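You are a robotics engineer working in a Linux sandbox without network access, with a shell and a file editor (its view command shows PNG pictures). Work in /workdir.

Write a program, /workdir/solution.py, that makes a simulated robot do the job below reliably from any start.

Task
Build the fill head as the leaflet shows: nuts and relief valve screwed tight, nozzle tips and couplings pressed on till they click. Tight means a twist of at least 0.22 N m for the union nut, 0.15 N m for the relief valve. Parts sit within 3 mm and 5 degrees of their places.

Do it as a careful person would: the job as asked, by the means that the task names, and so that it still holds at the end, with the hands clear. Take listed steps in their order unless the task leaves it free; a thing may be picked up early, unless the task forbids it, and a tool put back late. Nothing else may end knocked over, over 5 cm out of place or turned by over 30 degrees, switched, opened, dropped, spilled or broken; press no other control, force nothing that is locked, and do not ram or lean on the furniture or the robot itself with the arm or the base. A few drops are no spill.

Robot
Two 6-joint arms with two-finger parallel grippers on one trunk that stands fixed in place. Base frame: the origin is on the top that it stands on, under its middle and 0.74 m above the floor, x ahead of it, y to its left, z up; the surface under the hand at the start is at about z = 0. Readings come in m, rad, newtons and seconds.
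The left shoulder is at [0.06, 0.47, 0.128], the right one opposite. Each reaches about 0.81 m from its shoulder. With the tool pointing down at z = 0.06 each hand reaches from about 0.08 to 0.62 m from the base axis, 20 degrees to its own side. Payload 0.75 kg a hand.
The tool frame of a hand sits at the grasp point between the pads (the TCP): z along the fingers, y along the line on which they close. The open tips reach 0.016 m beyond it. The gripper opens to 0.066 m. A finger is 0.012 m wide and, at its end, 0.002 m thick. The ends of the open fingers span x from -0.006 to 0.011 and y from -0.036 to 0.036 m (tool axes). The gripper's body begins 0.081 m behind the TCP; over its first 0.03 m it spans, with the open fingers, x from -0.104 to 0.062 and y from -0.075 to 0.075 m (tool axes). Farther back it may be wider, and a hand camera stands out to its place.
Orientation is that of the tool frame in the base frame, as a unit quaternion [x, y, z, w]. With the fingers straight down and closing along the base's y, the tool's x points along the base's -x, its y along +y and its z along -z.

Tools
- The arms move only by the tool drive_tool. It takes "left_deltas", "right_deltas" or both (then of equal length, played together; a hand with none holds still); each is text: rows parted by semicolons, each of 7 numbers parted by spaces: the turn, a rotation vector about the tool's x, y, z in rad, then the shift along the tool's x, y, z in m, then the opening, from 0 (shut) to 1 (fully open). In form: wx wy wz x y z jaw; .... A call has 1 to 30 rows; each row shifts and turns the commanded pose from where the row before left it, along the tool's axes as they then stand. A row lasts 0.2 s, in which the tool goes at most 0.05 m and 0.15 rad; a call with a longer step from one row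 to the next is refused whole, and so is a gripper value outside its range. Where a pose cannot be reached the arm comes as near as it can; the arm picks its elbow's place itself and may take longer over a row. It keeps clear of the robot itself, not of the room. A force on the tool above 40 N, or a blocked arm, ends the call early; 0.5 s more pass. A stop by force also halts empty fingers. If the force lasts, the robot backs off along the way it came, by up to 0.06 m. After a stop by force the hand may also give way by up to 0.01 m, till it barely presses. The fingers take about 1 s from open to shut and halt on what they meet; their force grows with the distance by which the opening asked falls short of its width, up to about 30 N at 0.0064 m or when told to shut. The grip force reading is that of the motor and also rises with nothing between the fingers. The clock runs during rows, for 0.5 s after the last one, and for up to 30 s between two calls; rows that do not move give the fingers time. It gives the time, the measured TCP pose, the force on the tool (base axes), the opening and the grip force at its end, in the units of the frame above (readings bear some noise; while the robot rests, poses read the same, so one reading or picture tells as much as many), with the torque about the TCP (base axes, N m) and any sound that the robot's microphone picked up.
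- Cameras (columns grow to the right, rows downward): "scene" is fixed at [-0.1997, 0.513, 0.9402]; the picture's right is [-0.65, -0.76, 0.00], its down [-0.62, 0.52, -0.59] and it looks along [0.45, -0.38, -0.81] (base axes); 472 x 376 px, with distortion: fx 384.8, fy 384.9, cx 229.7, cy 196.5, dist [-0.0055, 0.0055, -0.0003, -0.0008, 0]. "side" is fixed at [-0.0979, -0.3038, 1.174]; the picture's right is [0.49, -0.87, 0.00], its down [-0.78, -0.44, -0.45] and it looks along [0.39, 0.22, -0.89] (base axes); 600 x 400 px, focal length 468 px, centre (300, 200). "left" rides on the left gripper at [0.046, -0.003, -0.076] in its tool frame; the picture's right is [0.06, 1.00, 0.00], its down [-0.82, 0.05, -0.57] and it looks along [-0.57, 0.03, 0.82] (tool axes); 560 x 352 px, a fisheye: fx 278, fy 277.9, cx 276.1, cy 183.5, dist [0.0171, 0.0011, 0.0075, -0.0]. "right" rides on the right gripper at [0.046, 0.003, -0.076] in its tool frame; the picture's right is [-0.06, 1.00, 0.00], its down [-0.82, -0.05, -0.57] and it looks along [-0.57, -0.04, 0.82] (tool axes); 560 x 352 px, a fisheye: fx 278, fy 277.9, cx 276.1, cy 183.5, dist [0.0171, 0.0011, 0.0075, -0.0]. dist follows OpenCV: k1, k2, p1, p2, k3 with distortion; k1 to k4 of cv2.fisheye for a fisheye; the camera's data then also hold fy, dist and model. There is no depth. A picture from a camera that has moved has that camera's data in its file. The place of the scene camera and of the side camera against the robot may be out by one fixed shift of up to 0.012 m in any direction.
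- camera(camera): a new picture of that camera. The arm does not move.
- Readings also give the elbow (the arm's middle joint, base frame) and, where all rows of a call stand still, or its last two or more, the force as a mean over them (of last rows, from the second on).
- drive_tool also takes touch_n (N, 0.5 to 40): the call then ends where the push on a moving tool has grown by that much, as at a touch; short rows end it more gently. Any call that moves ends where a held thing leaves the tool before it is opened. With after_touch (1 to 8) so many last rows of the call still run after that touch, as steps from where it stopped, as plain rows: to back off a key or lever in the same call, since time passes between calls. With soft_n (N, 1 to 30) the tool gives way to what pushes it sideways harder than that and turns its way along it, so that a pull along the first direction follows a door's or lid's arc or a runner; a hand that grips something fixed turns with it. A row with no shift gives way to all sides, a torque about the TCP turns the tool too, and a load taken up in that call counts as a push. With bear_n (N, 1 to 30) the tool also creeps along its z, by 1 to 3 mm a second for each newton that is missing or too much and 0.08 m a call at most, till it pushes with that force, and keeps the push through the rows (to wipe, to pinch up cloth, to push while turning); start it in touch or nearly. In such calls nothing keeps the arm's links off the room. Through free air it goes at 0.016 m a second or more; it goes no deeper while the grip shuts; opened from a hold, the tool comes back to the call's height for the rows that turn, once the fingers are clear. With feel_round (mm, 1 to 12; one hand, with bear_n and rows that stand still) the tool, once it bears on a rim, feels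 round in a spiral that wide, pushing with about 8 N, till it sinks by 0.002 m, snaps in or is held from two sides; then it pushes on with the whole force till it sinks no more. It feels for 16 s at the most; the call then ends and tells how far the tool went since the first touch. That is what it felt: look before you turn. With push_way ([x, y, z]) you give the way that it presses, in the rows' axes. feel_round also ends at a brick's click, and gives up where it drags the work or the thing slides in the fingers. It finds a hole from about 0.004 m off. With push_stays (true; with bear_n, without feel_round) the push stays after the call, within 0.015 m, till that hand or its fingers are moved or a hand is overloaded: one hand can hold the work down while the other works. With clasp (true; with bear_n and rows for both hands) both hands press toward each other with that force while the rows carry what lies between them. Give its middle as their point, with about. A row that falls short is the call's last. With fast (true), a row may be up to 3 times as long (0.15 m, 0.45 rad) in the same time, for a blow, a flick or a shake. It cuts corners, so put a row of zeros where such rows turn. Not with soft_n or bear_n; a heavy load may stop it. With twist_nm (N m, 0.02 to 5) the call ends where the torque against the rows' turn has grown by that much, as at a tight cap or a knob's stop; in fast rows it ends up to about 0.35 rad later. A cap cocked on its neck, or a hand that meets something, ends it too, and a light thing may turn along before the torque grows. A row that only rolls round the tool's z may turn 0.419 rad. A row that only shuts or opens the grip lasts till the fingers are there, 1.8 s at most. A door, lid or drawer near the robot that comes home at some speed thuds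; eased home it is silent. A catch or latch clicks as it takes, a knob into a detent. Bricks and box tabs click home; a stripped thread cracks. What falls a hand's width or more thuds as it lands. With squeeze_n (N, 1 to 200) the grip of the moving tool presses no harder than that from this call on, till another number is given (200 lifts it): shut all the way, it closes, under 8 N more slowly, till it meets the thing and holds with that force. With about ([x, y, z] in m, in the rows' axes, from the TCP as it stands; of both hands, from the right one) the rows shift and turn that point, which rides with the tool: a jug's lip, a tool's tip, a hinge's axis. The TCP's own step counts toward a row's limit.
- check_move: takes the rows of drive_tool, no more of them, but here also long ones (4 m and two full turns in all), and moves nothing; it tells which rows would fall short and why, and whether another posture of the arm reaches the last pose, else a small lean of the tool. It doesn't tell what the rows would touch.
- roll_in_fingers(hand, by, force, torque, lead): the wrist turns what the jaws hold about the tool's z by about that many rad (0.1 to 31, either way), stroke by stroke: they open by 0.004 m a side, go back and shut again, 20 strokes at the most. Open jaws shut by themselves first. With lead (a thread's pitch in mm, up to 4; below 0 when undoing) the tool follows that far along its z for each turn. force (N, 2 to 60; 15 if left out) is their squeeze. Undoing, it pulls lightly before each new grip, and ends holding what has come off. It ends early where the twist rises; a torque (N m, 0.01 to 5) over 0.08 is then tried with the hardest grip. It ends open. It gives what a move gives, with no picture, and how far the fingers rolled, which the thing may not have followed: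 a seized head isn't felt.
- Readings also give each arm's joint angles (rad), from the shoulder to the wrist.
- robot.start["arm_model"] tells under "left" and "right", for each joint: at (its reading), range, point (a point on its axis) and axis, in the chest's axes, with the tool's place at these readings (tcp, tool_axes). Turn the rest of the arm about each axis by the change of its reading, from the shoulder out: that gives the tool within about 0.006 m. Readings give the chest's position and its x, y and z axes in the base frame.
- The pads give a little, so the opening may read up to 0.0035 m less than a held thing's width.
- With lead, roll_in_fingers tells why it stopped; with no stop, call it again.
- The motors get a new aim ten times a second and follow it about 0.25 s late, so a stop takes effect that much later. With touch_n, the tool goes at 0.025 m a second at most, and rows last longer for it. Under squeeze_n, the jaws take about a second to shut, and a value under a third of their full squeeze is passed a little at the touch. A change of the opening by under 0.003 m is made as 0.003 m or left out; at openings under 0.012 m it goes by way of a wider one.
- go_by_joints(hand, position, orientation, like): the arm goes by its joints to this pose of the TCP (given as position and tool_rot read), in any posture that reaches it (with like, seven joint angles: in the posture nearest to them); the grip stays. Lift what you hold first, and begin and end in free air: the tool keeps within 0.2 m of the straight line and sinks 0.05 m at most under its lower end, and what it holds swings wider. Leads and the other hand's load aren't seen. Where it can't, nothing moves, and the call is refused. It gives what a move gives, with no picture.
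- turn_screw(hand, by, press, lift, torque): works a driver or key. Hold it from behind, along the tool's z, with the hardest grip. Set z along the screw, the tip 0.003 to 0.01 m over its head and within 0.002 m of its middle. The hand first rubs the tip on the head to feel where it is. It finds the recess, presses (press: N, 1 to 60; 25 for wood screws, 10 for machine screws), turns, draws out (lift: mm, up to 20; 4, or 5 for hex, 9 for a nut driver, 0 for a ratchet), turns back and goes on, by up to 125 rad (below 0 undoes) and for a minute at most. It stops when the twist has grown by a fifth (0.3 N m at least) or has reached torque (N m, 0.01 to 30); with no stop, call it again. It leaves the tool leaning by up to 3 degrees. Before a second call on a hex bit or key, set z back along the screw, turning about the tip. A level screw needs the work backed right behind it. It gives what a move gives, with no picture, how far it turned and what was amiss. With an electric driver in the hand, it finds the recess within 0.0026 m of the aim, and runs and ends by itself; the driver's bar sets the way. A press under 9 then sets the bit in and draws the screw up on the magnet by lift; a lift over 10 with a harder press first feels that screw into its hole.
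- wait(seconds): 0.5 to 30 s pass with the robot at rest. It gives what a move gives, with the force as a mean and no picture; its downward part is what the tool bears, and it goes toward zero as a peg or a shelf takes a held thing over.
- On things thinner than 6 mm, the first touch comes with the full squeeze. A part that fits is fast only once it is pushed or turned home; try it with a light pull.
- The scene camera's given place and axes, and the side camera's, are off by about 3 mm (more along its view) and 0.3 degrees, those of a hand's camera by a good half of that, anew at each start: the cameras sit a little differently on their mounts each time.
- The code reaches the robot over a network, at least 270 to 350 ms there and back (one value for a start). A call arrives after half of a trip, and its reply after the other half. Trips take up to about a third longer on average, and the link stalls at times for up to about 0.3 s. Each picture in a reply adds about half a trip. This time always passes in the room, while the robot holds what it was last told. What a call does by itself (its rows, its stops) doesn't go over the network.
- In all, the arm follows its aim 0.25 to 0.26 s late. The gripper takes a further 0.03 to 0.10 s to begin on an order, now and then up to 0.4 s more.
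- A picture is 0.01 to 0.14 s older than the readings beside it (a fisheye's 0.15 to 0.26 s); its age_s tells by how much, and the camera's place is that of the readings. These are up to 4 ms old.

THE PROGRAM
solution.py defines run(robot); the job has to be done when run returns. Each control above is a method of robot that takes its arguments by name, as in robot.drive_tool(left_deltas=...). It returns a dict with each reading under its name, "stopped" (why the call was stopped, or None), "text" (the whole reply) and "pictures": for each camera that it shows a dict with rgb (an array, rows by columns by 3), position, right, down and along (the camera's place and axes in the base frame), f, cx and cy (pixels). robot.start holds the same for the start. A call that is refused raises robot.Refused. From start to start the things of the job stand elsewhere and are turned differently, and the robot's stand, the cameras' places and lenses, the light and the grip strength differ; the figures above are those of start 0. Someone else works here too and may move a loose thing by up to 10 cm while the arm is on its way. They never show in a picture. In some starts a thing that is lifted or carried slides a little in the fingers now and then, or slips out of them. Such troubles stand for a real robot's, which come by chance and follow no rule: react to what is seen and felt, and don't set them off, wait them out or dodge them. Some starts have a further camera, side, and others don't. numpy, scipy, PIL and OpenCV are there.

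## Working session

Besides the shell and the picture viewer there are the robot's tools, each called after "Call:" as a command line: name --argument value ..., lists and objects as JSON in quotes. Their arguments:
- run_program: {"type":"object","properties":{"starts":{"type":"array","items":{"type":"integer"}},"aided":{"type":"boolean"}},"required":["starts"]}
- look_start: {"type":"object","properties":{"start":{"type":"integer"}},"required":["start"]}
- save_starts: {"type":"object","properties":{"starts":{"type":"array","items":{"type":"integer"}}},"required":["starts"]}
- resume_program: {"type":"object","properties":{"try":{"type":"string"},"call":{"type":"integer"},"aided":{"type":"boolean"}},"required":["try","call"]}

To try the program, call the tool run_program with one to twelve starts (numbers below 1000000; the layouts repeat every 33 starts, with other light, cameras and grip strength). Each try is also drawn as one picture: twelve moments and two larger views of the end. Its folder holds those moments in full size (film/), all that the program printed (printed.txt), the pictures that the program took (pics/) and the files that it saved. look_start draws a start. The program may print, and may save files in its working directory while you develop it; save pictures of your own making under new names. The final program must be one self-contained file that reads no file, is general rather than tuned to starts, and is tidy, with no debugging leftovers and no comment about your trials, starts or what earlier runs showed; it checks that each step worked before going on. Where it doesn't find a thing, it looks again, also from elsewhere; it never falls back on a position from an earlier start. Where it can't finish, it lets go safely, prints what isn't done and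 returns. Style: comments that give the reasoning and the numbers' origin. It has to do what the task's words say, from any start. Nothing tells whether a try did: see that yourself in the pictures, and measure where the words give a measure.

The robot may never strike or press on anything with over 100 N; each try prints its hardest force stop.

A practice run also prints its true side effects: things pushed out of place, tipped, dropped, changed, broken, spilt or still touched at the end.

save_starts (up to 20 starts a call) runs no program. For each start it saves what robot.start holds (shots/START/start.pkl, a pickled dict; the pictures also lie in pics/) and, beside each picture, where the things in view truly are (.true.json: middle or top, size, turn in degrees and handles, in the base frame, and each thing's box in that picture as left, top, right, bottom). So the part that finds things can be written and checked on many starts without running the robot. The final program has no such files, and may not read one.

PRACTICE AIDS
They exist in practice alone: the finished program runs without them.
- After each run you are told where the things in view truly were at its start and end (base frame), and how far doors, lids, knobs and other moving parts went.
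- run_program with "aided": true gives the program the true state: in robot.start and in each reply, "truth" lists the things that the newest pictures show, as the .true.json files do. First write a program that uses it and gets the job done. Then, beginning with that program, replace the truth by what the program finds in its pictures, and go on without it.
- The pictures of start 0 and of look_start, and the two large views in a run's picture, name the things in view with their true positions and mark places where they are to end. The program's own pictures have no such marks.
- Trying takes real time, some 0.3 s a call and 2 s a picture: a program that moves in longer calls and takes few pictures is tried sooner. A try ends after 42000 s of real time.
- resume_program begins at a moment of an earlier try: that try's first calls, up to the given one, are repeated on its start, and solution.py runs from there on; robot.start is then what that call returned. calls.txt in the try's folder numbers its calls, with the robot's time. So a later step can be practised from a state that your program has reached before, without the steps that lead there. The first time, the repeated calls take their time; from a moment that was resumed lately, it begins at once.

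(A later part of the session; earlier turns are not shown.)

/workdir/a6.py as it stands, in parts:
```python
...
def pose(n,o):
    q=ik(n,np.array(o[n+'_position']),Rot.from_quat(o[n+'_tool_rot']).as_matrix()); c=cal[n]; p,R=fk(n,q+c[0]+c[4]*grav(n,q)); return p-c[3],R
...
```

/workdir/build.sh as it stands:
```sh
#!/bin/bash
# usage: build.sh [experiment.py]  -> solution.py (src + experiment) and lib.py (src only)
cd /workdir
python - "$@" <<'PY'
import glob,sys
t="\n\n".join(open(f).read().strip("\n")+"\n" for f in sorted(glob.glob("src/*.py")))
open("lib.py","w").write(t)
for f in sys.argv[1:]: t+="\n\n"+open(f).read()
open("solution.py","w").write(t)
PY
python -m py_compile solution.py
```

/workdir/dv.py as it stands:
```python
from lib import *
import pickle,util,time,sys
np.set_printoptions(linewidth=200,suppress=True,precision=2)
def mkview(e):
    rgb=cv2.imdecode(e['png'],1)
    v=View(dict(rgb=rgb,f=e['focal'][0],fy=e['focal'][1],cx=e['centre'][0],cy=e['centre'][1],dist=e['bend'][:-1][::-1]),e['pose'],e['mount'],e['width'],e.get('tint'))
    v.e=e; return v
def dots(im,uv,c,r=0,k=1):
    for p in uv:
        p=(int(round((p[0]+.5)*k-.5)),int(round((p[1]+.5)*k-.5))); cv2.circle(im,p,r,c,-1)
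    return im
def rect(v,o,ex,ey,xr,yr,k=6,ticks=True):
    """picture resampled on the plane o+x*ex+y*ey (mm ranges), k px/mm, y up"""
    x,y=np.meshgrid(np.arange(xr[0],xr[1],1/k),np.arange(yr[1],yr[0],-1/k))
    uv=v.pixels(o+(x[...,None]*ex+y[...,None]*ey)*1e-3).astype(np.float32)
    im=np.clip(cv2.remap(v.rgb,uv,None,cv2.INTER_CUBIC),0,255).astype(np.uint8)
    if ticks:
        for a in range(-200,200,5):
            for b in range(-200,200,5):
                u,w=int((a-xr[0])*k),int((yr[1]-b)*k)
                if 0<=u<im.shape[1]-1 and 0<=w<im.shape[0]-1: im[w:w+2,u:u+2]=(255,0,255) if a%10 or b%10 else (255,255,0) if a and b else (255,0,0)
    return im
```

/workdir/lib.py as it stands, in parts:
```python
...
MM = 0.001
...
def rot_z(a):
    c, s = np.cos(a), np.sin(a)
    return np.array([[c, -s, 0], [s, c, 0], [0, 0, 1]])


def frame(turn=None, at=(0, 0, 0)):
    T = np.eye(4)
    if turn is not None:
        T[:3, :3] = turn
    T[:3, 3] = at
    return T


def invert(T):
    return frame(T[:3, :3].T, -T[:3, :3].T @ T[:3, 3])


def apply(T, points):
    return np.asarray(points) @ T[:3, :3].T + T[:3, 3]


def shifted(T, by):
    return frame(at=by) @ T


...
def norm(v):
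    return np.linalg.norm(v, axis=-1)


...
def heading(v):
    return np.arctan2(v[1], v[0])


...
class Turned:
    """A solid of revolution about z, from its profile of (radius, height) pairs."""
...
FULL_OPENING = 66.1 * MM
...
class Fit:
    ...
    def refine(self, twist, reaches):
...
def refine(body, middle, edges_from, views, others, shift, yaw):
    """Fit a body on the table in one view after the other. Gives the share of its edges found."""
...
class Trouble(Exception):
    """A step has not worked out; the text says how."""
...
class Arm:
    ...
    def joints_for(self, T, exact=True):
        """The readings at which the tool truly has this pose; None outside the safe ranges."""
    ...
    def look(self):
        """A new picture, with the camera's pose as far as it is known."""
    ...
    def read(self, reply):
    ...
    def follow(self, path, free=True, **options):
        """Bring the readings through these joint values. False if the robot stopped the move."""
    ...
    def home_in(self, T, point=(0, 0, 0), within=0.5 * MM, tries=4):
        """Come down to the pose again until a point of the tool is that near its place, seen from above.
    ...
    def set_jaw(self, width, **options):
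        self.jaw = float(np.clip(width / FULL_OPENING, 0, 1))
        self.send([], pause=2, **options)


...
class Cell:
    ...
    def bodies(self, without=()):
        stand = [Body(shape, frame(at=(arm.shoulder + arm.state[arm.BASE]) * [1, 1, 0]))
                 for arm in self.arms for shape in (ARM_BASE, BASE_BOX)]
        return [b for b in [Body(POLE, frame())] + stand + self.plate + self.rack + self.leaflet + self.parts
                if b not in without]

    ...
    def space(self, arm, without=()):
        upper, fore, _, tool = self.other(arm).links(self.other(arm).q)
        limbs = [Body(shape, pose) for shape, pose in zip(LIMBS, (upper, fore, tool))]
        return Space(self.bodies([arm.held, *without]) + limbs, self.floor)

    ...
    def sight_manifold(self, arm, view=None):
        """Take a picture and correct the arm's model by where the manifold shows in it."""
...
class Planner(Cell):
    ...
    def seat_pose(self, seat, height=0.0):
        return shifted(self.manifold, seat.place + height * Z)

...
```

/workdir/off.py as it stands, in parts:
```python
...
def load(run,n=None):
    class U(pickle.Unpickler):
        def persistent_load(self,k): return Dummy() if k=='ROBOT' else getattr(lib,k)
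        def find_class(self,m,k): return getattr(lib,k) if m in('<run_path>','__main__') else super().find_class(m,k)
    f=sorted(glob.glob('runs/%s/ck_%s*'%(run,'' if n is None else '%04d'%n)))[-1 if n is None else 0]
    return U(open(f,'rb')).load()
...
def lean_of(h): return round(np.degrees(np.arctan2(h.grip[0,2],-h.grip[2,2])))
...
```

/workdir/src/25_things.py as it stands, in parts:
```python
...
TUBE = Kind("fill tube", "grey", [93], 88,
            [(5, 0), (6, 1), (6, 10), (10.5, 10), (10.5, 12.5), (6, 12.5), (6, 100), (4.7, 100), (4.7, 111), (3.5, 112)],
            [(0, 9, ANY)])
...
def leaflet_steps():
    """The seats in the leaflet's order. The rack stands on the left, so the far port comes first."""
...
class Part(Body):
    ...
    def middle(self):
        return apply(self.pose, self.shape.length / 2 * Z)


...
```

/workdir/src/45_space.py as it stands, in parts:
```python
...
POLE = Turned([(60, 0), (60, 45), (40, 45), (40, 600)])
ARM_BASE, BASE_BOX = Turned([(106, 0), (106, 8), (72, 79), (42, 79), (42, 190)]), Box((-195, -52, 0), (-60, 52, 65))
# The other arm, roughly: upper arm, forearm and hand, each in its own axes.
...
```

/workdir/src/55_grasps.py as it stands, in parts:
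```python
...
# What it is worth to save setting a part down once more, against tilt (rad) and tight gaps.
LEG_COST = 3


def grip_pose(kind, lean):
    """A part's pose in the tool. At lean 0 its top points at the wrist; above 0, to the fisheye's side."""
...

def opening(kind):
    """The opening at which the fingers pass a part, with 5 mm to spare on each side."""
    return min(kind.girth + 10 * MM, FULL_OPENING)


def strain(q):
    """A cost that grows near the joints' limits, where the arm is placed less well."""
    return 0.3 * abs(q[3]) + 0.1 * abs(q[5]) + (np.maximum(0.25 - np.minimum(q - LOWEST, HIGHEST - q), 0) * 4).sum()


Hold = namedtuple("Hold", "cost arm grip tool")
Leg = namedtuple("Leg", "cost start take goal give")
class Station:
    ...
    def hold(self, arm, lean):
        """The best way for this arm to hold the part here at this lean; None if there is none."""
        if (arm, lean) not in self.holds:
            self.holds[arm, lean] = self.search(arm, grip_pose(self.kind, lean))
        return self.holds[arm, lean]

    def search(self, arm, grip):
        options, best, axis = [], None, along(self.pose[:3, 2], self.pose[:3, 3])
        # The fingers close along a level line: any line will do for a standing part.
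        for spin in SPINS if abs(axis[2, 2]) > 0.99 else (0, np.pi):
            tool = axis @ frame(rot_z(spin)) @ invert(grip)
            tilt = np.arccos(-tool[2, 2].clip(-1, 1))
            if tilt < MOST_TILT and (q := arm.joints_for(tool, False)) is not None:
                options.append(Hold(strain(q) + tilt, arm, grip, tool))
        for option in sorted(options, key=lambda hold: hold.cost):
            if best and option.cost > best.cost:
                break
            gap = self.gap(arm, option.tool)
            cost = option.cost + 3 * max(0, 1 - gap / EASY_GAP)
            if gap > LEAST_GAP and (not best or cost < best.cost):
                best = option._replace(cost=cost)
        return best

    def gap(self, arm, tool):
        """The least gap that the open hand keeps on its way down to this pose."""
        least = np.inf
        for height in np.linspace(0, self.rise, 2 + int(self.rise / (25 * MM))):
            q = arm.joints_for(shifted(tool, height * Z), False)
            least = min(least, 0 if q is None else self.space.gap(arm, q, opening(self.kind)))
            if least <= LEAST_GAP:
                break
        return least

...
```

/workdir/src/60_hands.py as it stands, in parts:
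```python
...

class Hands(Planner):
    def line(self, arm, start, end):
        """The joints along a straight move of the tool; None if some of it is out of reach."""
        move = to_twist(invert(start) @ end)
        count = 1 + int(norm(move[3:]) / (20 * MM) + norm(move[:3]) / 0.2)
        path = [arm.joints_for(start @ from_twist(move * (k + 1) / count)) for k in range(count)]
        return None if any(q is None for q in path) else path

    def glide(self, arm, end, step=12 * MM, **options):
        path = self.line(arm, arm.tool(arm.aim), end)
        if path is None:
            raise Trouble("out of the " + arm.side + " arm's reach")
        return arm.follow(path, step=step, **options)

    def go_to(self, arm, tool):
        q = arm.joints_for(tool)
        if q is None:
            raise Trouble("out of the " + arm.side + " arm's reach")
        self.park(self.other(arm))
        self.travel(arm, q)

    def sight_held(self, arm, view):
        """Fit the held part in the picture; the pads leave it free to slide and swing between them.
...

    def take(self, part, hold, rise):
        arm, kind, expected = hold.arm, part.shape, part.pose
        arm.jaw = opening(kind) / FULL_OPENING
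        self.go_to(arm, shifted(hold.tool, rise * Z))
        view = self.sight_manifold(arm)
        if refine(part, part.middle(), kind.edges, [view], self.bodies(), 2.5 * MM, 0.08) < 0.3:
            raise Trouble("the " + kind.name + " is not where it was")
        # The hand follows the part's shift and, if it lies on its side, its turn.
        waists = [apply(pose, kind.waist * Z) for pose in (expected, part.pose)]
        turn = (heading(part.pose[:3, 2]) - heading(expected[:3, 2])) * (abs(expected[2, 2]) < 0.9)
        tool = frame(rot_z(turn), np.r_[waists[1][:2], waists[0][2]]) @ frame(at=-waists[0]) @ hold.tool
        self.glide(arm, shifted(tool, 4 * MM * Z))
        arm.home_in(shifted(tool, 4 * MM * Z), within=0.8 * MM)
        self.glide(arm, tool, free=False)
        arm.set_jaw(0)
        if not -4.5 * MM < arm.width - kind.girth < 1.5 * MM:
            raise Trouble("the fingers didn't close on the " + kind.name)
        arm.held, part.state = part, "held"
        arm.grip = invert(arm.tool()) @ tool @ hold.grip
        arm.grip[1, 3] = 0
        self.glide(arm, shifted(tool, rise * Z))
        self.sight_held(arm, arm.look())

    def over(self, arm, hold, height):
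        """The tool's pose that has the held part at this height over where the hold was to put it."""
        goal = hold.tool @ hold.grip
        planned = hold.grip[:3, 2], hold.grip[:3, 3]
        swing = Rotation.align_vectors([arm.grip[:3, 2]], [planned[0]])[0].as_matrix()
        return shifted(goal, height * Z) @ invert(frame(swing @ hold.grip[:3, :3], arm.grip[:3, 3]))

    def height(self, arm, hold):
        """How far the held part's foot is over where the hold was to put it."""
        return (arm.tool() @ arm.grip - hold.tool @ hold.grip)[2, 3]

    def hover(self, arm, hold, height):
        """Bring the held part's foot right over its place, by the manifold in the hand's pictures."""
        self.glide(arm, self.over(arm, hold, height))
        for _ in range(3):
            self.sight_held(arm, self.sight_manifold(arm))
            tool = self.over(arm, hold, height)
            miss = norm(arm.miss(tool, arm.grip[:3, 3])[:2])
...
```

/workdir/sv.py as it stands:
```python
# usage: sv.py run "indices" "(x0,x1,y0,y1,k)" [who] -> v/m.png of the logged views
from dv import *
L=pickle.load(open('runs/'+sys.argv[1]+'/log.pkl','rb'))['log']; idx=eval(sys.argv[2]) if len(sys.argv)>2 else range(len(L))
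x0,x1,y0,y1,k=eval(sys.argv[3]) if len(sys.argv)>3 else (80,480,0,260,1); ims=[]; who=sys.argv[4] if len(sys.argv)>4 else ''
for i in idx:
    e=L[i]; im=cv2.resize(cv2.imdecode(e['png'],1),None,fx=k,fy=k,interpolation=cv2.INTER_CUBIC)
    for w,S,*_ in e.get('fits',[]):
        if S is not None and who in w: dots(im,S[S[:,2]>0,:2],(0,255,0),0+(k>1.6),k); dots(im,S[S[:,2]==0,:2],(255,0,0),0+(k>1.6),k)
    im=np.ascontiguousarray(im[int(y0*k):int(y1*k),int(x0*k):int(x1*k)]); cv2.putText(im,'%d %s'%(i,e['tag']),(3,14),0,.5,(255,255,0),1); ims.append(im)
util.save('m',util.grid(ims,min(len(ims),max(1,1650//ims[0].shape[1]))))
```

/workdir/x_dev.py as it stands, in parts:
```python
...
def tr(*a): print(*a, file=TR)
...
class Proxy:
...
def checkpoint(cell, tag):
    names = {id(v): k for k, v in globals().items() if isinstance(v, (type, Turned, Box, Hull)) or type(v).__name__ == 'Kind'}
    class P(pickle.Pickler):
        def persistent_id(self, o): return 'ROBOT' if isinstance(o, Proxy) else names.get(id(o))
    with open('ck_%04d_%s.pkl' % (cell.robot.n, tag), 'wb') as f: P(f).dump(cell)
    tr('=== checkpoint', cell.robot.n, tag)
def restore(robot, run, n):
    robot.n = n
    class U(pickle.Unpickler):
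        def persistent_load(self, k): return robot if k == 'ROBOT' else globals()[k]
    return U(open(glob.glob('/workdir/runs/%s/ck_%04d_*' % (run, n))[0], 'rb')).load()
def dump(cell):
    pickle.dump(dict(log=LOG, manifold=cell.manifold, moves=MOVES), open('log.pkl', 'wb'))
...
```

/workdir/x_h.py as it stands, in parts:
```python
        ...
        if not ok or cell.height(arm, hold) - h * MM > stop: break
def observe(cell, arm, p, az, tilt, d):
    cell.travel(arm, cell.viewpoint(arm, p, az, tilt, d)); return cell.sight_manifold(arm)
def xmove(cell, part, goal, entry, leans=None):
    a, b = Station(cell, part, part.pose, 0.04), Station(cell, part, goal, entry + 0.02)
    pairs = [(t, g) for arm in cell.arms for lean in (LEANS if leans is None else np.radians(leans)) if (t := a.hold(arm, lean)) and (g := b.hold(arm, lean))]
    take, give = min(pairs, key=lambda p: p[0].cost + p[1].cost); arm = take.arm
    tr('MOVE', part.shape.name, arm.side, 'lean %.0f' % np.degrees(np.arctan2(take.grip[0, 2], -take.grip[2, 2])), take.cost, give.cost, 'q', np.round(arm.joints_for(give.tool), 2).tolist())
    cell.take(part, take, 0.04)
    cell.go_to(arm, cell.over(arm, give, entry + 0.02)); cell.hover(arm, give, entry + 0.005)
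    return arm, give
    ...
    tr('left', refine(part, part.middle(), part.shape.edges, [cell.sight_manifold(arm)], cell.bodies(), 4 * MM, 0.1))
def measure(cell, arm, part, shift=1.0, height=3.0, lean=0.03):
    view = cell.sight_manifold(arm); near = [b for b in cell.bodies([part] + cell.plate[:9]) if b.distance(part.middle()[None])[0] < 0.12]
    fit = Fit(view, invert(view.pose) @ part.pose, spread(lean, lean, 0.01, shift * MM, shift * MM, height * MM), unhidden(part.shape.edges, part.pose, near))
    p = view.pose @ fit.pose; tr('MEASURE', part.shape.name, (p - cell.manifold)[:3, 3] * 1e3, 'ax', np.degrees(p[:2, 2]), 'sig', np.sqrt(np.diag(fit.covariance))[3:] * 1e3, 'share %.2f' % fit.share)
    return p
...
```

View /workdir/v/m.png

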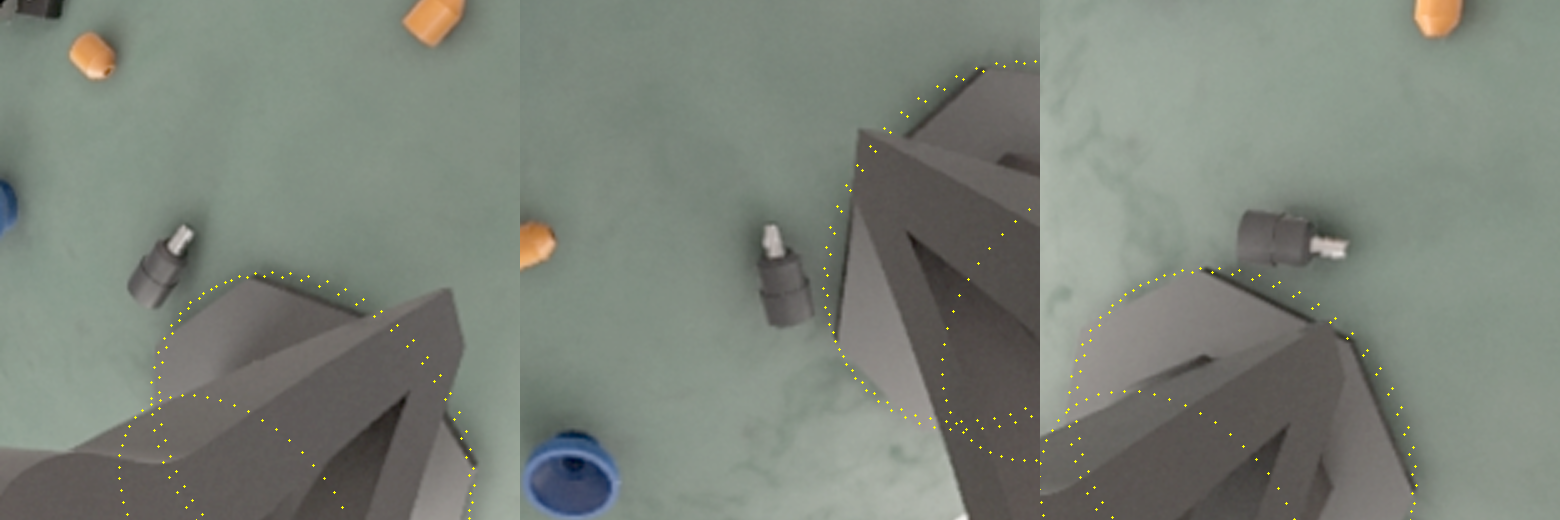

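```bash
cd /workdir && python - <<'E'
p='src/45_space.py'; s=open(p).read()
s=s.replace('Turned([(106, 0), (106, 8), (72, 79)','Turned([(103, 0), (103, 8), (72, 79)')
open(p,'w').write(s)
p='src/55_grasps.py'; s=open(p).read()
a=s.index('def opening(kind)'); b=s.index('def strain')
s=s[:a]+s[b:]
s=s.replace('"cost arm grip tool")','"cost arm grip tool opening")')
s=s.replace('''options.append(Hold(strain(q) + tilt, arm, grip, tool))''','''options += [Hold(strain(q) + tilt + extra, arm, grip, tool, min(self.kind.girth + 2 * spare, FULL_OPENING))
                            for spare, extra in SPARES]''')
s=s.replace('gap = self.gap(arm, option.tool)','gap = self.gap(option)')
s=s.replace('''    def gap(self, arm, tool):
        """The least gap that the open hand keeps on its way down to this pose."""''','''    def gap(self, hold):
        """The least gap that the open hand keeps on its way down to a hold."""''')
s=s.replace('''            q = arm.joints_for(shifted(tool, height * Z), False)
            least = min(least, 0 if q is None else self.space.gap(arm, q, opening(self.kind)))''','''            q = hold.arm.joints_for(shifted(hold.tool, height * Z), False)
            least = min(least, 0 if q is None else self.space.gap(hold.arm, q, hold.opening))''')
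s=s.replace('''LEG_COST = 3
''','''LEG_COST = 3
# The room between each open finger and the part, and what it costs to have less of it.
SPARES = (5 * MM, 0), (2.5 * MM, 1.5)
''')
open(p,'w').write(s)

p='src/60_hands.py'; s=open(p).read()
a=s.index('    def take(')
s=s[:a]+'''    def take(self, part, hold, rise):
        arm, kind, expected = hold.arm, part.shape, part.pose
        arm.jaw = hold.opening / FULL_OPENING
        self.go_to(arm, shifted(hold.tool, rise * Z))
        view = self.sight_manifold(arm)
        if refine(part, part.middle(), kind.edges, [view], self.bodies(), 2.5 * MM, 0.08) < 0.3:
            raise Trouble("the " + kind.name + " is not where it was")
        # The hand follows the part's shift and, if it lies on its side, its turn.
        waists = [apply(pose, kind.waist * Z) for pose in (expected, part.pose)]
        turn = (heading(part.pose[:3, 2]) - heading(expected[:3, 2])) * (abs(expected[2, 2]) < 0.9)
        tool = frame(rot_z(turn), np.r_[waists[1][:2], waists[0][2]]) @ frame(at=-waists[0]) @ hold.tool
        self.glide(arm, shifted(tool, 4 * MM * Z))
        arm.home_in(shifted(tool, 4 * MM * Z), within=0.8 * MM)
        self.glide(arm, tool, free=False)
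        arm.set_jaw(0, squeeze_n=FULL_SQUEEZE)
        if not -4.5 * MM < arm.width - kind.girth < 1.5 * MM:
            raise Trouble("the fingers didn't close on the " + kind.name)
        arm.held, part.state = part, "held"
        arm.grip = invert(arm.tool()) @ tool @ hold.grip
        arm.grip[1, 3] = 0
        self.glide(arm, shifted(tool, rise * Z))
        self.sight_held(arm, arm.look())

    def over(self, hold, height):
        """The tool's pose that has the held part at this height over where the hold was to put it."""
        grip = hold.arm.grip
        swing = Rotation.align_vectors([grip[:3, 2]], [hold.grip[:3, 2]])[0].as_matrix()
        return shifted(hold.tool @ hold.grip, height * Z) @ invert(frame(swing @ hold.grip[:3, :3], grip[:3, 3]))

    def height(self, hold, q=None):
        """How far the held part's foot is over where the hold was to put it."""
        return (hold.arm.tool(q) @ hold.arm.grip - hold.tool @ hold.grip)[2, 3]

    def hover(self, hold, height, aside=0):
        """Bring the held part's foot right over its place, by the manifold in the hand's pictures."""
        arm = hold.arm
        self.glide(arm, shifted(self.over(hold, height), aside))
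        for _ in range(3):
            self.sight_held(arm, self.sight_manifold(arm))
            tool = shifted(self.over(hold, height), aside)
            miss = norm(arm.miss(tool, arm.grip[:3, 3])[:2])
            arm.home_in(tool, arm.grip[:3, 3])
            if miss < 1.5 * MM:
                break

    def sink(self, hold, height, aside=0):
        """Go down step by step. False if the part stays behind, caught on a rim."""
        arm, travelled = hold.arm, 0
        while (aim := self.height(hold, arm.aim)) > height + 0.5 * MM:
            # Rims come at the start and at the end of the way.
            step = np.clip(min(travelled - 20 * MM, aim - height - 14 * MM), 7 * MM, 30 * MM)
            aim, travelled = max(aim - step, height), travelled + step
            free = self.glide(arm, shifted(self.over(hold, aim), aside), step=6 * MM, free=False)
            if not free or self.height(hold) - aim > CAUGHT:
                return False
        return True

    def wiggle(self, arm, radius):
        """Rub the held part round on what it bears on, to let it find the way in."""
        tool, turns = arm.tool(arm.aim), np.linspace(0, 4 * np.pi, 17)
        path = [arm.joints_for(shifted(tool, rot_z(a) @ X * radius * min(1, 0.4 + a / 7))) for a in turns]
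        arm.follow([q for q in path if q is not None] + [arm.aim], free=False)

    def let_go(self, hold, rise):
        arm = hold.arm
        arm.held.pose, arm.held = arm.tool() @ arm.grip, None
        arm.set_jaw(hold.opening)
        self.glide(arm, shifted(arm.tool(), rise * Z))

    def lay_down(self, hold, station):
        arm, part = hold.arm, hold.arm.held
        self.go_to(arm, self.over(hold, station.rise))
        self.sight_held(arm, self.sight_manifold(arm))
        self.glide(arm, self.over(hold, 4 * MM))
        self.sink(hold, -2 * MM)
        self.let_go(hold, station.rise)
        part.pose, part.state = station.pose, "loose"
        refine(part, part.middle(), part.shape.edges, [self.sight_manifold(arm)], self.bodies(), 5 * MM, 0.12)

    def insert(self, hold, station):
        """Bring the held part down on its seat, as far as it goes without force."""
        arm, seat = hold.arm, station.seat
        floor = (self.seat_pose(seat) - station.pose)[2, 3]
        self.go_to(arm, self.over(hold, station.rise))
        for attempt in range(7):
            aside = rot_z(attempt * 2.2) @ X * 1.3 * MM * (attempt > 1)
            self.hover(hold, floor + seat.entry + 5 * MM, aside)
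            for radius in (1.5 * MM, 2.5 * MM, 0):
                if self.sink(hold, max(floor + seat.rest, 0) - 2 * MM, aside):
                    return
                if not radius or seat.kind is TUBE:
                    break
                self.wiggle(arm, radius)
                if self.height(hold) - self.height(hold, arm.aim) > CAUGHT and radius > 2 * MM:
                    break
        raise Trouble("the " + seat.name + " doesn't go on")
'''
s=s.replace('class Hands(Planner):','''FULL_SQUEEZE = 200
# A free hand ends up to 3 mm above its aim; further behind, it bears on something.
CAUGHT = 4 * MM


class Hands(Planner):''')
open(p,'w').write(s)
p='x_dev.py'; s=open(p).read()
s=s.replace("    return U(open(glob.glob('/workdir/runs/%s/ck_%04d_*' % (run, n))[0], 'rb')).load()","    c = U(open(glob.glob('/workdir/runs/%s/ck_%04d_*' % (run, n))[0], 'rb')).load()\n    c.__class__ = globals().get('Job', Hands)\n    if not hasattr(c, 'seats'): c.seats = leaflet_steps()\n    return c")
open(p,'w').write(s)
p='x_h.py'; s=open(p).read()
a=s.index('def xmove'); b=s.index('def measure')
s=s[:a]+s[b:]
s=s[s.index('def observe'):]
s+='''def lean_of(h): return round(np.degrees(np.arctan2(h.grip[0, 2], -h.grip[2, 2])))
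def xfill(cell, seat, part=None):
    while True:
        cand = [part] if part else sorted([p for p in cell.parts if p.shape is seat.kind and p.state != 'fitted'], key=lambda p: norm(p.middle() - cell.seat_pose(seat)[:3, 3]))
        part, way = next((p, w) for p in cand if (w := cell.way(p, seat))); leg = way[0]
        tr('LEG', seat.name, len(way), leg.take.arm.side, lean_of(leg.take), '%.1f %.1f' % (leg.take.cost, leg.give.cost), 'q', np.round(leg.take.arm.joints_for(leg.give.tool), 2).tolist())
        cell.take(part, leg.take, leg.start.rise)
        if not leg.goal.seat: cell.lay_down(leg.give, leg.goal); continue
        cell.insert(leg.give, leg.goal); tr('height %.1f' % (1e3 * cell.height(leg.give)))
        if leg.goal.seat is seat: return part, leg
        cell.let_go(leg.give, leg.goal.rise); part.pose = leg.goal.pose
def xdone(cell, seat, part, leg):
    cell.let_go(leg.give, leg.goal.rise); part.pose, part.state, seat.part = leg.goal.pose, 'fitted', part; measure(cell, leg.give.arm, part)
'''
open(p,'w').write(s)
E
cat > x_e.py <<'E'
def run(robot):
    robot = Proxy(robot); cell = restore(robot, '024_start0', 261); L, R = cell.arms; M = cell.manifold; P = cell.parts; S = cell.seats
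    try:
        P[3].pose, P[3].state, S[0].part = cell.seat_pose(S[0]), 'fitted', P[3]
        for seat in S[1:6]:
            part, leg = xfill(cell, seat); checkpoint(cell, 'in'); xdone(cell, seat, part, leg); checkpoint(cell, 'done')
    except Exception: traceback.print_exc()
    finally: dump(cell)
E
./build.sh x_dev.py x_h.py x_e.py
```

```text
(no output)
```

Call:
resume_program --try "024_start0" --call 261

```text
start 0: the program ran to its end; ended at 799 s after 144 calls; force stops 0; side effects: none; picture: runs/025_start0/film.png
truly, at the start (base frame, m): fill tube middle [0.319, 0.345, 0.066], turned -92.0 degrees; can bell middle [0.364, -0.358, 0.015], turned 137.0 degrees; fill tube middle [0.318, 0.3, 0.066], turned -92.0 degrees; can bell middle [0.578, -0.431, 0.015], turned -54.0 degrees; fill tube middle [0.316, 0.256, 0.066], turned -92.0 degrees; can bell middle [0.346, -0.628, 0.015], turned -25.0 degrees; fill tube middle [0.314, 0.211, 0.066], turned -92.0 degrees; can bell middle [0.146, -0.215, 0.015], turned 42.0 degrees; union nut middle [0.078, 0.276, 0.009], turned -59.0 degrees; nozzle tip middle [0.31, -0.492, 0.009], turned -25.0 degrees; union nut middle [0.428, 0.018, 0.009], turned -163.0 degrees; nozzle tip middle [0.421, -0.251, 0.009], turned -155.0 degrees; union nut middle [0.587, 0.28, 0.009], turned 36.0 degrees; nozzle tip middle [0.25, -0.299, 0.009], turned -113.0 degrees; union nut middle [0.459, 0.182, 0.009], turned -136.0 degrees; nozzle tip middle [0.476, -0.373, 0.009], turned -123.0 degrees
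truly, at the end (base frame, m): 
Traceback (most recent call last):
  File "solution.py", line 1623, in run
    part, leg = xfill(cell, seat); checkpoint(cell, 'in'); xdone(cell, seat, part, leg); checkpoint(cell, 'done')
                ~~~~~^^^^^^^^^^^^
  File "solution.py", line 1611, in xfill
    cell.insert(leg.give, leg.goal); tr('height %.1f' % (1e3 * cell.height(leg.give)))
    ~~~~~~~~~~~^^^^^^^^^^^^^^^^^^^^
  File "solution.py", line 1517, in insert
    self.go_to(arm, self.over(hold, station.rise))
    ~~~~~~~~~~^^^^^^^^^^^^^^^^^^^^^^^^^^^^^^^^^^^^
  File "solution.py", line 1415, in go_to
    self.travel(arm, q)
    ~~~~~~~~~~~^^^^^^^^
  File "solution.py", line 1110, in travel
    raise Trouble("stopped on the way: " + arm.reply["stopped"])
<run_path>.Trouble: stopped on the way: stopped in row 6 (right hand): the held thing left the tool; the commanded pose is now the measured one
```

```bash
cd /workdir && cat runs/025_start0/trace.txt | cut -c1-130 | head -60
```

```text
LEG fill tube 4 1 right -45 1.0 1.2 q [1.06, 0.48, 1.36, -0.51, 1.86, 2.41]
  262 553s r [312 205 147] off [ 0.1  1.1 -0.5] w21.7 g0 F [ 0 -2  2] Mz 0.03 
    v0 sight_manifold n0 sh0.00 q0.00 d [0. 0. 0.] ax [0. 0. 0.]
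    v0 refine n42 sh0.69 q0.56 d [ 1.6  1.8 -1.3] ax [-0.2 -0.2 -0. ]
  264 556s r [310 206 104] off [-3.1 -0.2 -7.9] w21.7 g0 F [3 8 3] Mz 0.03 
  265 558s r [314 206 115] off [ 1.2 -0.2  4. ] w21.7 g0 F [ 0 -2  2] Mz 0.01 
  266 560s r [314 204 105] off [ 0.8 -1.9 -6.8] w21.7 g0 F [4 9 2] Mz 0.04 
  267 562s r [314 207 118] off [1.  0.8 6.4] w21.7 g0 F [2 4 4] Mz 0.03 
  268 564s r [312 206 114] off [-0.3 -0.5  2.2] w21.7 g0 F [3 4 4] Mz 0.03 
  269 565s r [313 206 109] off [-0.2  0.1  1.5] w21.7 g0 F [2 4 4] Mz 0.00 
  270 566s r [312 206 104] off [-0.2 -0.1 -3.1] w10.6 g30 F [-3 -9  1] Mz 0.03 
  271 569s r [313 206 146] off [-0.1  0.1 -1.1] w10.6 g30 F [ -7 -17  -4] Mz 0.01 
    v1 sight_held n93 sh0.85 q0.64 d [ 0.6  1.5 -0.5] ax [-0.2 -0.4 -0. ]
    v1 sight_held n92 sh0.84 q0.64 d [ 0.6  1.5 -0.6] ax [-0.1 -0.4 -0. ]
  273 576s r [ 331 -182  168] off [ 0.3 -0.1  0.9] w10.6 g31 F [0 3 3] Mz -0.07 
  274 578s r [ 330 -181  157] off [-0.1  0.8  0.2] w10.6 g30 F [1 3 4] Mz -0.08 
    v2 sight_manifold n21 sh0.88 q0.85 d [ 0.   0.  -1.2] ax [ 0. -0. -0.]
    v2 sight_held n80 sh0.73 q0.60 d [0.  0.2 0.1] ax [-0.   0.1 -0. ]
    v2 sight_held n79 sh0.74 q0.61 d [0.  0.1 0.1] ax [-0.1  0.2 -0. ]
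  276 580s r [ 330 -182  158] off [-0.4  0.8  0.7] w10.6 g30 F [0 3 3] Mz -0.05 
  277 582s r [ 331 -182  157] off [0.4 0.1 0.2] w10.6 g30 F [1 2 3] Mz -0.05 
  278 584s r [ 331 -182  157] off [0.4 0.2 0.5] w10.6 g30 F [1 2 3] Mz -0.05 
  279 585s r [ 329 -183  157] off [-1.2 -0.7  0. ] w10.6 g30 F [1 3 3] Mz -0.03 
  280 587s r [ 331 -183  149] off [ 0.5 -0.6 -0.6] w10.6 g30 F [1 3 3] Mz -0.08 
  281 588s r [ 331 -183  143] off [ 0.8 -0.5 -0.4] w10.6 g30 F [0 2 3] Mz -0.07 
  282 590s r [ 331 -183  141] off [ 0.6 -0.4  1.4] w10.6 g30 F [ 1  5 11] Mz -0.06 
height -0.6
=== checkpoint 282 in
  283 591s r [ 331 -183  139] off [ 0.8 -0.5 -0.7] w21.7 g0 F [1 3 4] Mz -0.08 
  284 593s r [ 333 -183  164] off [ 1.3 -0.2  0. ] w21.7 g0 F [-1 -1 -5] Mz 0.12 
    v3 sight_manifold n0 sh0.00 q0.00 d [0. 0. 0.] ax [0. 0. 0.]
    v3 measure n56 sh0.68 q0.54 d [ 0.9  0.2 -1.5] ax [ 0.4 -0.2 -0. ]
MEASURE fill tube [  22.9 -104.8   45.5] ax [ 0.4 -0.2] sig [0.2 0.9 0.2] share 0.68
=== checkpoint 285 done
LEG fill tube 3 1 left 37 0.7 1.0 q [-1.04, 0.69, 0.96, -0.35, 0.98, -2.5]
  286 598s r [ 301 -601  271] off [ 1.5 -0.7  0.6] w21.7 g0 F [ 7 -4  5] Mz 0.00 
  287 602s l [322 249 146] off [ 0.2 -0.3  2.3] w21.7 g0 F [ 2 -1  5] Mz 0.07 
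    v4 sight_manifold n0 sh0.00 q0.00 d [0. 0. 0.] ax [0. 0. 0.]
    v4 refine n69 sh0.83 q0.76 d [ 1.7 -0.3  0.1] ax [-0.7  0.7 -0. ]
  289 605s l [322 250 108] off [-0.1 -0.3  0.2] w21.7 g0 F [ 3 -2  3] Mz 0.05 
  290 606s l [323 250 104] off [ 0.3 -0.5  0.3] w21.7 g0 F [ 1 -1  4] Mz 0.00 
  291 608s l [323 250 104] off [ 0.1 -0.4 -0.2] w10.3 g30 F [ 0 -1  5] Mz 0.01 
  292 610s l [322 250 142] off [-0.5 -0.6 -1.6] w10.3 g31 F [-1  1 -7] Mz -0.04 
    v5 sight_held n60 sh0.83 q0.74 d [ 1.  -0.3 -0.4] ax [ 0.1 -0.3 -0. ]
    v5 sight_held n59 sh0.78 q0.67 d [ 1.  -0.1 -4.3] ax [-0.5 -0.1  0. ]
  294 616s l [ 333 -108  165] off [ 0.8  1.6 -1.1] w10.3 g30 F [ 12 -18   3] Mz -0.06 
  295 617s l [ 332 -109  162] off [0.3 0.5 5.4] w10.3 g30 F [  9 -15   2] Mz -0.04 
    v6 sight_manifold n73 sh0.84 q0.76 d [-0.3 -0.5  0.2] ax [-0.  0. -0.]
    v6 sight_held n60 sh0.80 q0.60 d [ 0.5  0.9 -2.1] ax [-0.4 -0.9 -0. ]
    v6 sight_held n65 sh0.76 q0.66 d [-1.5  1.4 -6.6] ax [ 1.  -1.3 -0. ]
  297 620s l [ 332 -110  155] off [-0.  -0.8 -3.2] w10.3 g30 F [ 11 -16   2] Mz -0.07 
  298 622s l [ 331 -109  157] off [-0.7  0.2 -0.7] w10.3 g30 F [  9 -17   2] Mz -0.05 
  299 623s l [ 332 -109  158] off [-0.2 -0.4 -0.5] w10.3 g30 F [ 10 -17   1] Mz -0.08 
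    v7 sight_manifold n66 sh0.87 q0.77 d [-0.2  0.1  0.1] ax [ 0. -0. -0.]
    v7 sight_held n56 sh0.73 q0.61 d [ 1.1  2.  -1.8] ax [-0.7 -1.3 -0. ]
    v7 sight_held n58 sh0.77 q0.67 d [ 1.   1.8 -6.8] ax [-0.7 -1.4 -0. ]
  301 626s l [ 333 -109  155] off [ 0.5  0.  -5.2] w10.3 g30 F [ 1 -1  1] Mz 0.03 
  302 627s l [ 331 -109  161] off [-0.8 -0.3  1.2] w10.3 g30 F [ 4 -4  4] Mz -0.10 
  303 629s l [ 332 -109  164] off [ 0.2 -0.3  4.5] w10.3 g30 F [ 3 -3  3] Mz -0.08 
  304 631s l [ 332 -110  162] off [-0.5 -1.2  1.7] w10.3 g30 F [ 3 -3  3] Mz -0.08 
```

```bash
cd /workdir && cat runs/025_start0/trace.txt | cut -c1-120 | tail -n +61 | grep -v "sight_manifold" | awk '!(/sight_held/ && p){print} {p=/sight_held/ && !p}' | cut -c1-100 | head -130 | awk 'NR<28 || /LEG|MEAS|height|stop|heard|v[0-9]/'; tail -8 runs/025_start0/trace.txt | cut -c1-150; python sv.py 025_start0 "[0,1,2,4,5,6,7,8]" "(180,380,20,330,2)" sight_held
```

```text
  305 632s l [ 330 -110  153] off [-1.7 -1.   0.2] w10.3 g30 F [ 1 -4  5] Mz -0.07 
  306 634s l [ 332 -111  151] off [-0.4 -2.7  5.3] w10.3 g30 F [ 7 -9 14] Mz -0.08 
  307 636s l [ 331 -108  156] off [-1.   0.5 -3.7] w10.3 g30 F [ 0  1 -6] Mz 0.08 
    v8 sight_held n54 sh0.69 q0.57 d [-0.4  1.6 -1.5] ax [ 0.2 -0.9 -0. ]
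  309 638s l [ 334 -108  163] off [1.7 0.3 1.9] w10.3 g30 F [ 1 -3  4] Mz -0.08 
  310 640s l [ 332 -109  162] off [-0.1 -0.7  0.6] w10.3 g30 F [ 2 -2  3] Mz -0.03 
  311 641s l [ 332 -108  160] off [ 0.3  0.9 -1.2] w10.3 g30 F [ 1 -2  2] Mz 0.03 
  312 643s l [ 332 -108  158] off [-0.6  0.5 -2.7] w10.3 g30 F [ 5 -4  4] Mz -0.07 
    v9 sight_held n66 sh0.82 q0.65 d [ 1.   1.3 -1.4] ax [-0.7 -1.  -0. ]
  314 645s l [ 332 -108  164] off [-0.3  0.5  1.7] w10.3 g30 F [-2  2  1] Mz 0.04 
  315 647s l [ 331 -108  161] off [-0.9  0.1 -1.7] w10.3 g30 F [-3  6  0] Mz 0.03 
  316 649s l [ 334 -107  164] off [1.3 1.2 1.6] w10.3 g30 F [ 4 -4  3] Mz -0.11 
  317 651s l [ 332 -109  164] off [-0.3 -0.6  1.8] w10.3 g30 F [ 2 -2  4] Mz -0.11 
  318 652s l [ 331 -109  156] off [-1.5 -1.1  0.3] w10.3 g31 F [ 2 -3  4] Mz -0.09 
  319 654s l [ 332 -110  151] off [-0.7 -1.7  2.2] w10.3 g30 F [ 4 -5  9] Mz -0.06 
  320 655s l [ 332 -111  151] off [-0.8 -2.4  5.2] w10.6 g30 F [ 5 -6 10] Mz -0.09 
  321 657s l [ 333 -110  162] off [ 0.6 -0.5 -0.4] w10.6 g30 F [-2  2 -6] Mz 0.06 
    v10 sight_held n55 sh0.67 q0.57 d [-0.6 -0.9  0.8] ax [ 0.5  0.6 -0. ]
  323 659s l [ 332 -110  161] off [-0.1 -0.6 -0.3] w10.6 g29 F [0 1 2] Mz -0.02 
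    v11 sight_held n52 sh0.63 q0.57 d [-0.1 -0.2  0.2] ax [ 0.1  0.2 -0. ]
  325 662s l [ 332 -110  163] off [-0.2 -0.5  1.2] w10.6 g30 F [ 3 -3  4] Mz -0.12 
  326 663s l [ 332 -109  161] off [ 0.   0.8 -0.7] w10.6 g30 F [ 3 -5  3] Mz -0.10 
  327 665s l [ 332 -110  162] off [ 0.5 -0.2  0.4] w10.6 g30 F [ 2 -3  4] Mz -0.09 
  328 667s l [ 332 -109  160] off [ 0.2  0.6 -1.2] w10.6 g30 F [-3  6  0] Mz 0.04 
  329 668s l [ 332 -110  156] off [0.1 0.  1.7] w10.6 g30 F [ 2 -3  3] Mz -0.06 
  330 670s l [ 332 -111  151] off [ 0.  -0.8  3.1] w10.6 g30 F [ 4 -3  8] Mz -0.07 
  331 671s l [ 332 -112  151] off [ 0.2 -1.8  6.5] w10.6 g30 F [0 0 5] Mz 0.09 
    v12 sight_held n60 sh0.71 q0.62 d [ 1.1  2.4 -0.3] ax [-0.7 -1.5 -0. ]
    v13 sight_held n61 sh0.71 q0.62 d [ 0.4  1.5 -1.4] ax [-0.3 -1.1 -0. ]
    v14 sight_held n67 sh0.76 q0.62 d [ 0.7  2.7 -0.7] ax [-0.5 -2.  -0. ]
height 1.7
    v15 measure n33 sh0.72 q0.72 d [0.8 0.5 2.2] ax [ 2.8  6.7 -0.5]
MEASURE fill tube [ 22.8 -34.5  49.2] ax [2.8 6.7] sig [0.1 0.1 1.5] share 0.72
LEG fill tube 2 1 left -12 0.3 0.2 q [-1.09, 0.75, 0.7, 0.04, 1.5, -0.07]
    v16 refine n101 sh0.93 q0.83 d [ 0.6 -0.4 -0.3] ax [-0.2  0.4 -0. ]
    v17 sight_held n108 sh0.87 q0.75 d [ 0.4 -0.8 -0.5] ax [-0.3  0.4  0. ]
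    v18 sight_held n103 sh0.83 q0.69 d [-0.2  0.  -0.1] ax [ 0.1  0.  -0. ]
    v19 sight_held n103 sh0.83 q0.68 d [-0.1 -0.1  0.1] ax [ 0.1  0.  -0. ]
height -0.3
    v20 measure n103 sh0.87 q0.76 d [ 0.4 -0.9 -1.8] ax [ 0.2 -0.2 -0. ]
MEASURE fill tube [22.4 34.1 45.2] ax [ 0.2 -0.2] sig [0.2 0.2 0.7] share 0.87
LEG fill tube 1 1 left 0 0.0 0.0 q [-1.03, 0.66, 0.87, 0.04, 1.65, -0.01]
    v21 refine n88 sh0.87 q0.75 d [-0.3  0.8 -0.6] ax [ 0.   0.1 -0. ]
    v22 sight_held n89 sh0.82 q0.70 d [-0.1 -0.4 -0.5] ax [-0.3  0.6 -0. ]
    v23 sight_held n95 sh0.86 q0.70 d [ 0.1 -0.   0.1] ax [-0.1  0.  -0. ]
height -0.6
    v24 measure n93 sh0.89 q0.82 d [ 0.4 -0.1 -3.8] ax [ 0.3 -0.5 -0. ]
MEASURE fill tube [ 22.4 104.9  43.2] ax [ 0.3 -0.5] sig [0.1 0.2 0.8] share 0.89
LEG union nut 4 1 right -25 1.2 1.5 q [0.88, 0.01, 2.17, -0.26, 0.55, 0.62]
    v25 refine n63 sh0.94 q0.91 d [0.7 0.9 0.5] ax [-0.3 -0.1 -0. ]
    v26 sight_held n56 sh0.84 q0.80 d [0.2 0.8 0.5] ax [-0.4 -0.1  0. ]
  405 798s r [ 463 -114  232] off [0. 0. 0.] w0.0 g23 F [0 0 0] Mz 0.03 heard: thud stopped in row 6
  399 788s r [428  16  24] off [-0.1  0.5 -2.7] w43.7 g0 F [-1 -2  2] Mz 0.01 
  400 790s r [428  15  25] off [-0.4 -0.5 -1.5] w43.7 g0 F [4 2 4] Mz 0.07 
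  401 791s r [428  15  24] off [-0.6 -0.5  1.4] w43.7 g0 F [ 0 -1  2] Mz 0.02 
  402 792s r [428  15  23] off [-0.6 -0.7  0.1] w32.7 g30 F [-5 -5  2] Mz -0.07 
  403 795s r [429  16  62] off [ 0.4 -0.3 -0.5] w32.7 g30 F [ 0 -1 -6] Mz -0.04 
    v26 sight_held n56 sh0.84 q0.80 d [0.2 0.8 0.5] ax [-0.4 -0.1  0. ]
    v26 sight_held n56 sh0.84 q0.80 d [0.2 0.9 0.5] ax [-0.4 -0.1  0. ]
  405 798s r [ 463 -114  232] off [0. 0. 0.] w0.0 g23 F [0 0 0] Mz 0.03 heard: thud stopped in row 6 (right hand): the held thing left the tool; the c
```

View /workdir/v/m.png

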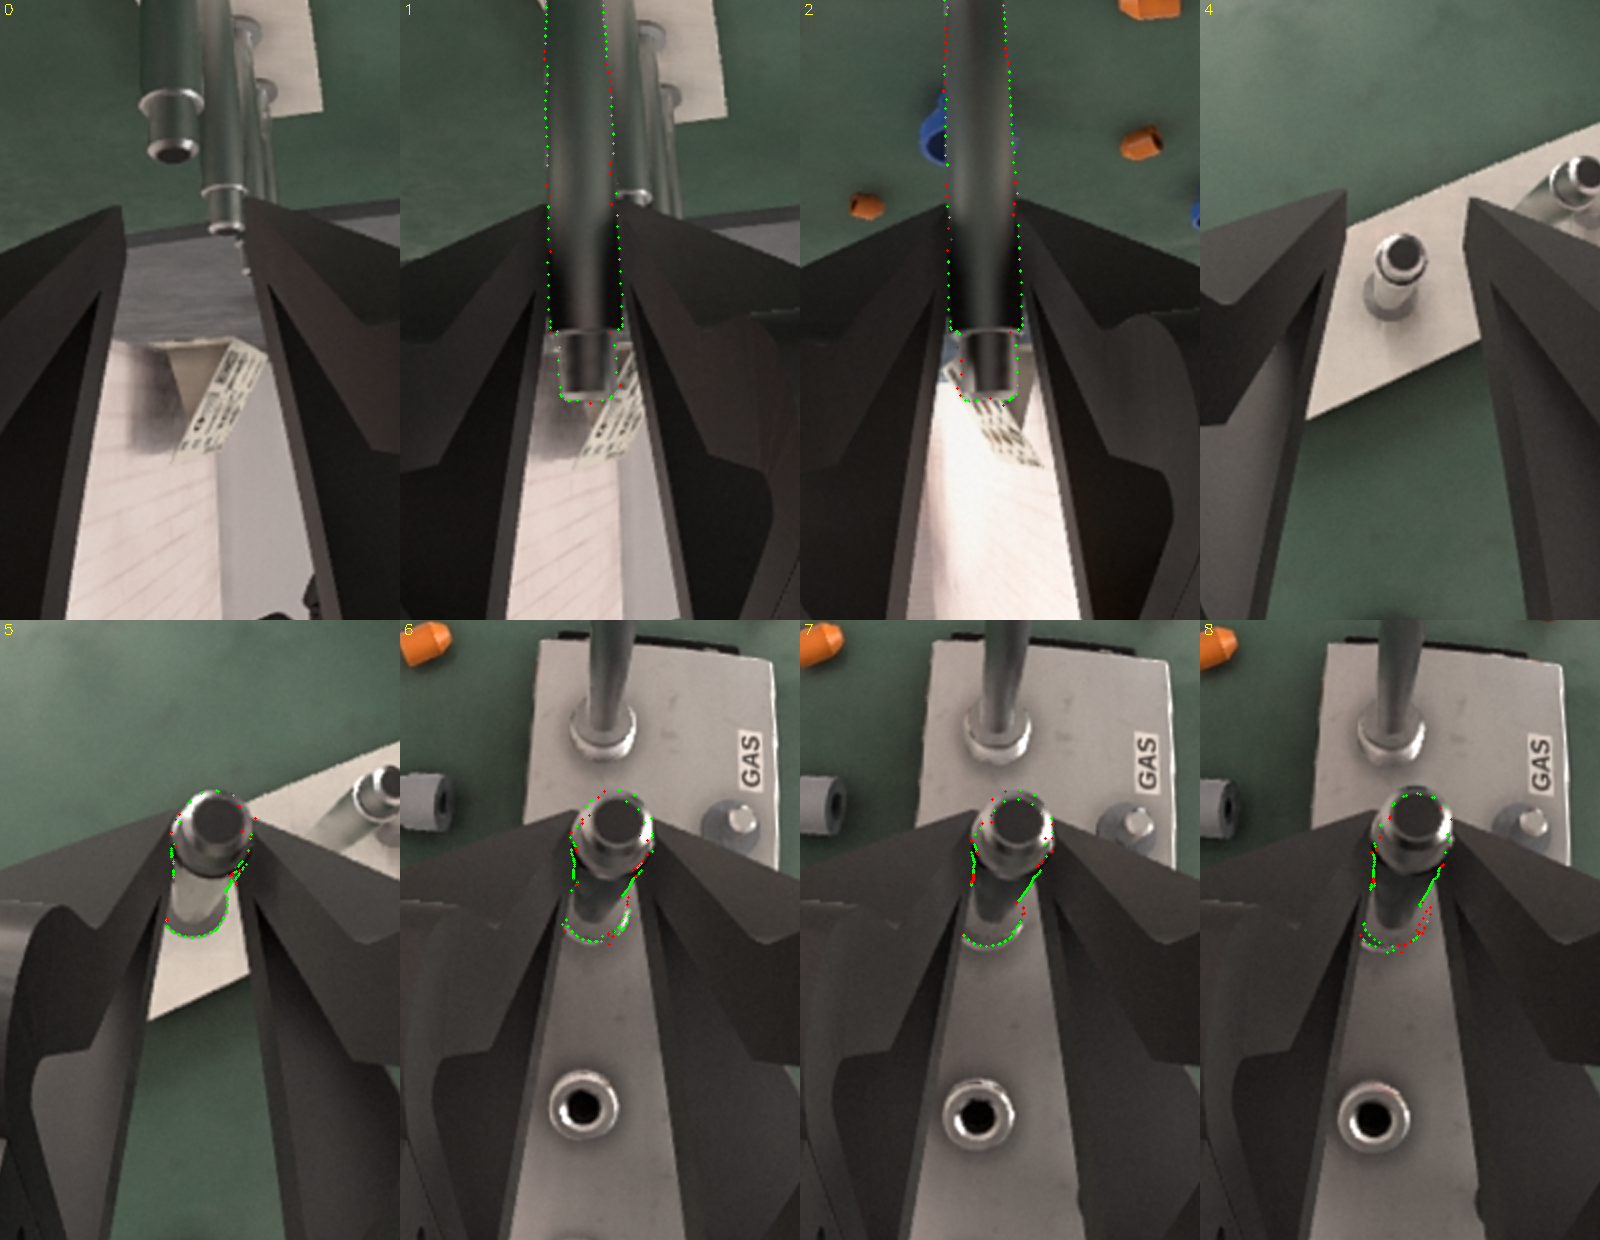

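```bash
cd /workdir && ls runs/025_start0/film; python -c "
import cv2,glob
f=sorted(glob.glob('runs/025_start0/film/*'))[-1]; im=cv2.imread(f); print(f,im.shape); cv2.imwrite('v/m.png',im)"
```

```text
00_385s.png
01_408s.png
02_454s.png
03_480s.png
04_505s.png
05_533s.png
06_593s.png
07_626s.png
08_659s.png
09_695s.png
10_778s.png
11_799s.png
runs/025_start0/film/11_799s.png (400, 640, 3)
```

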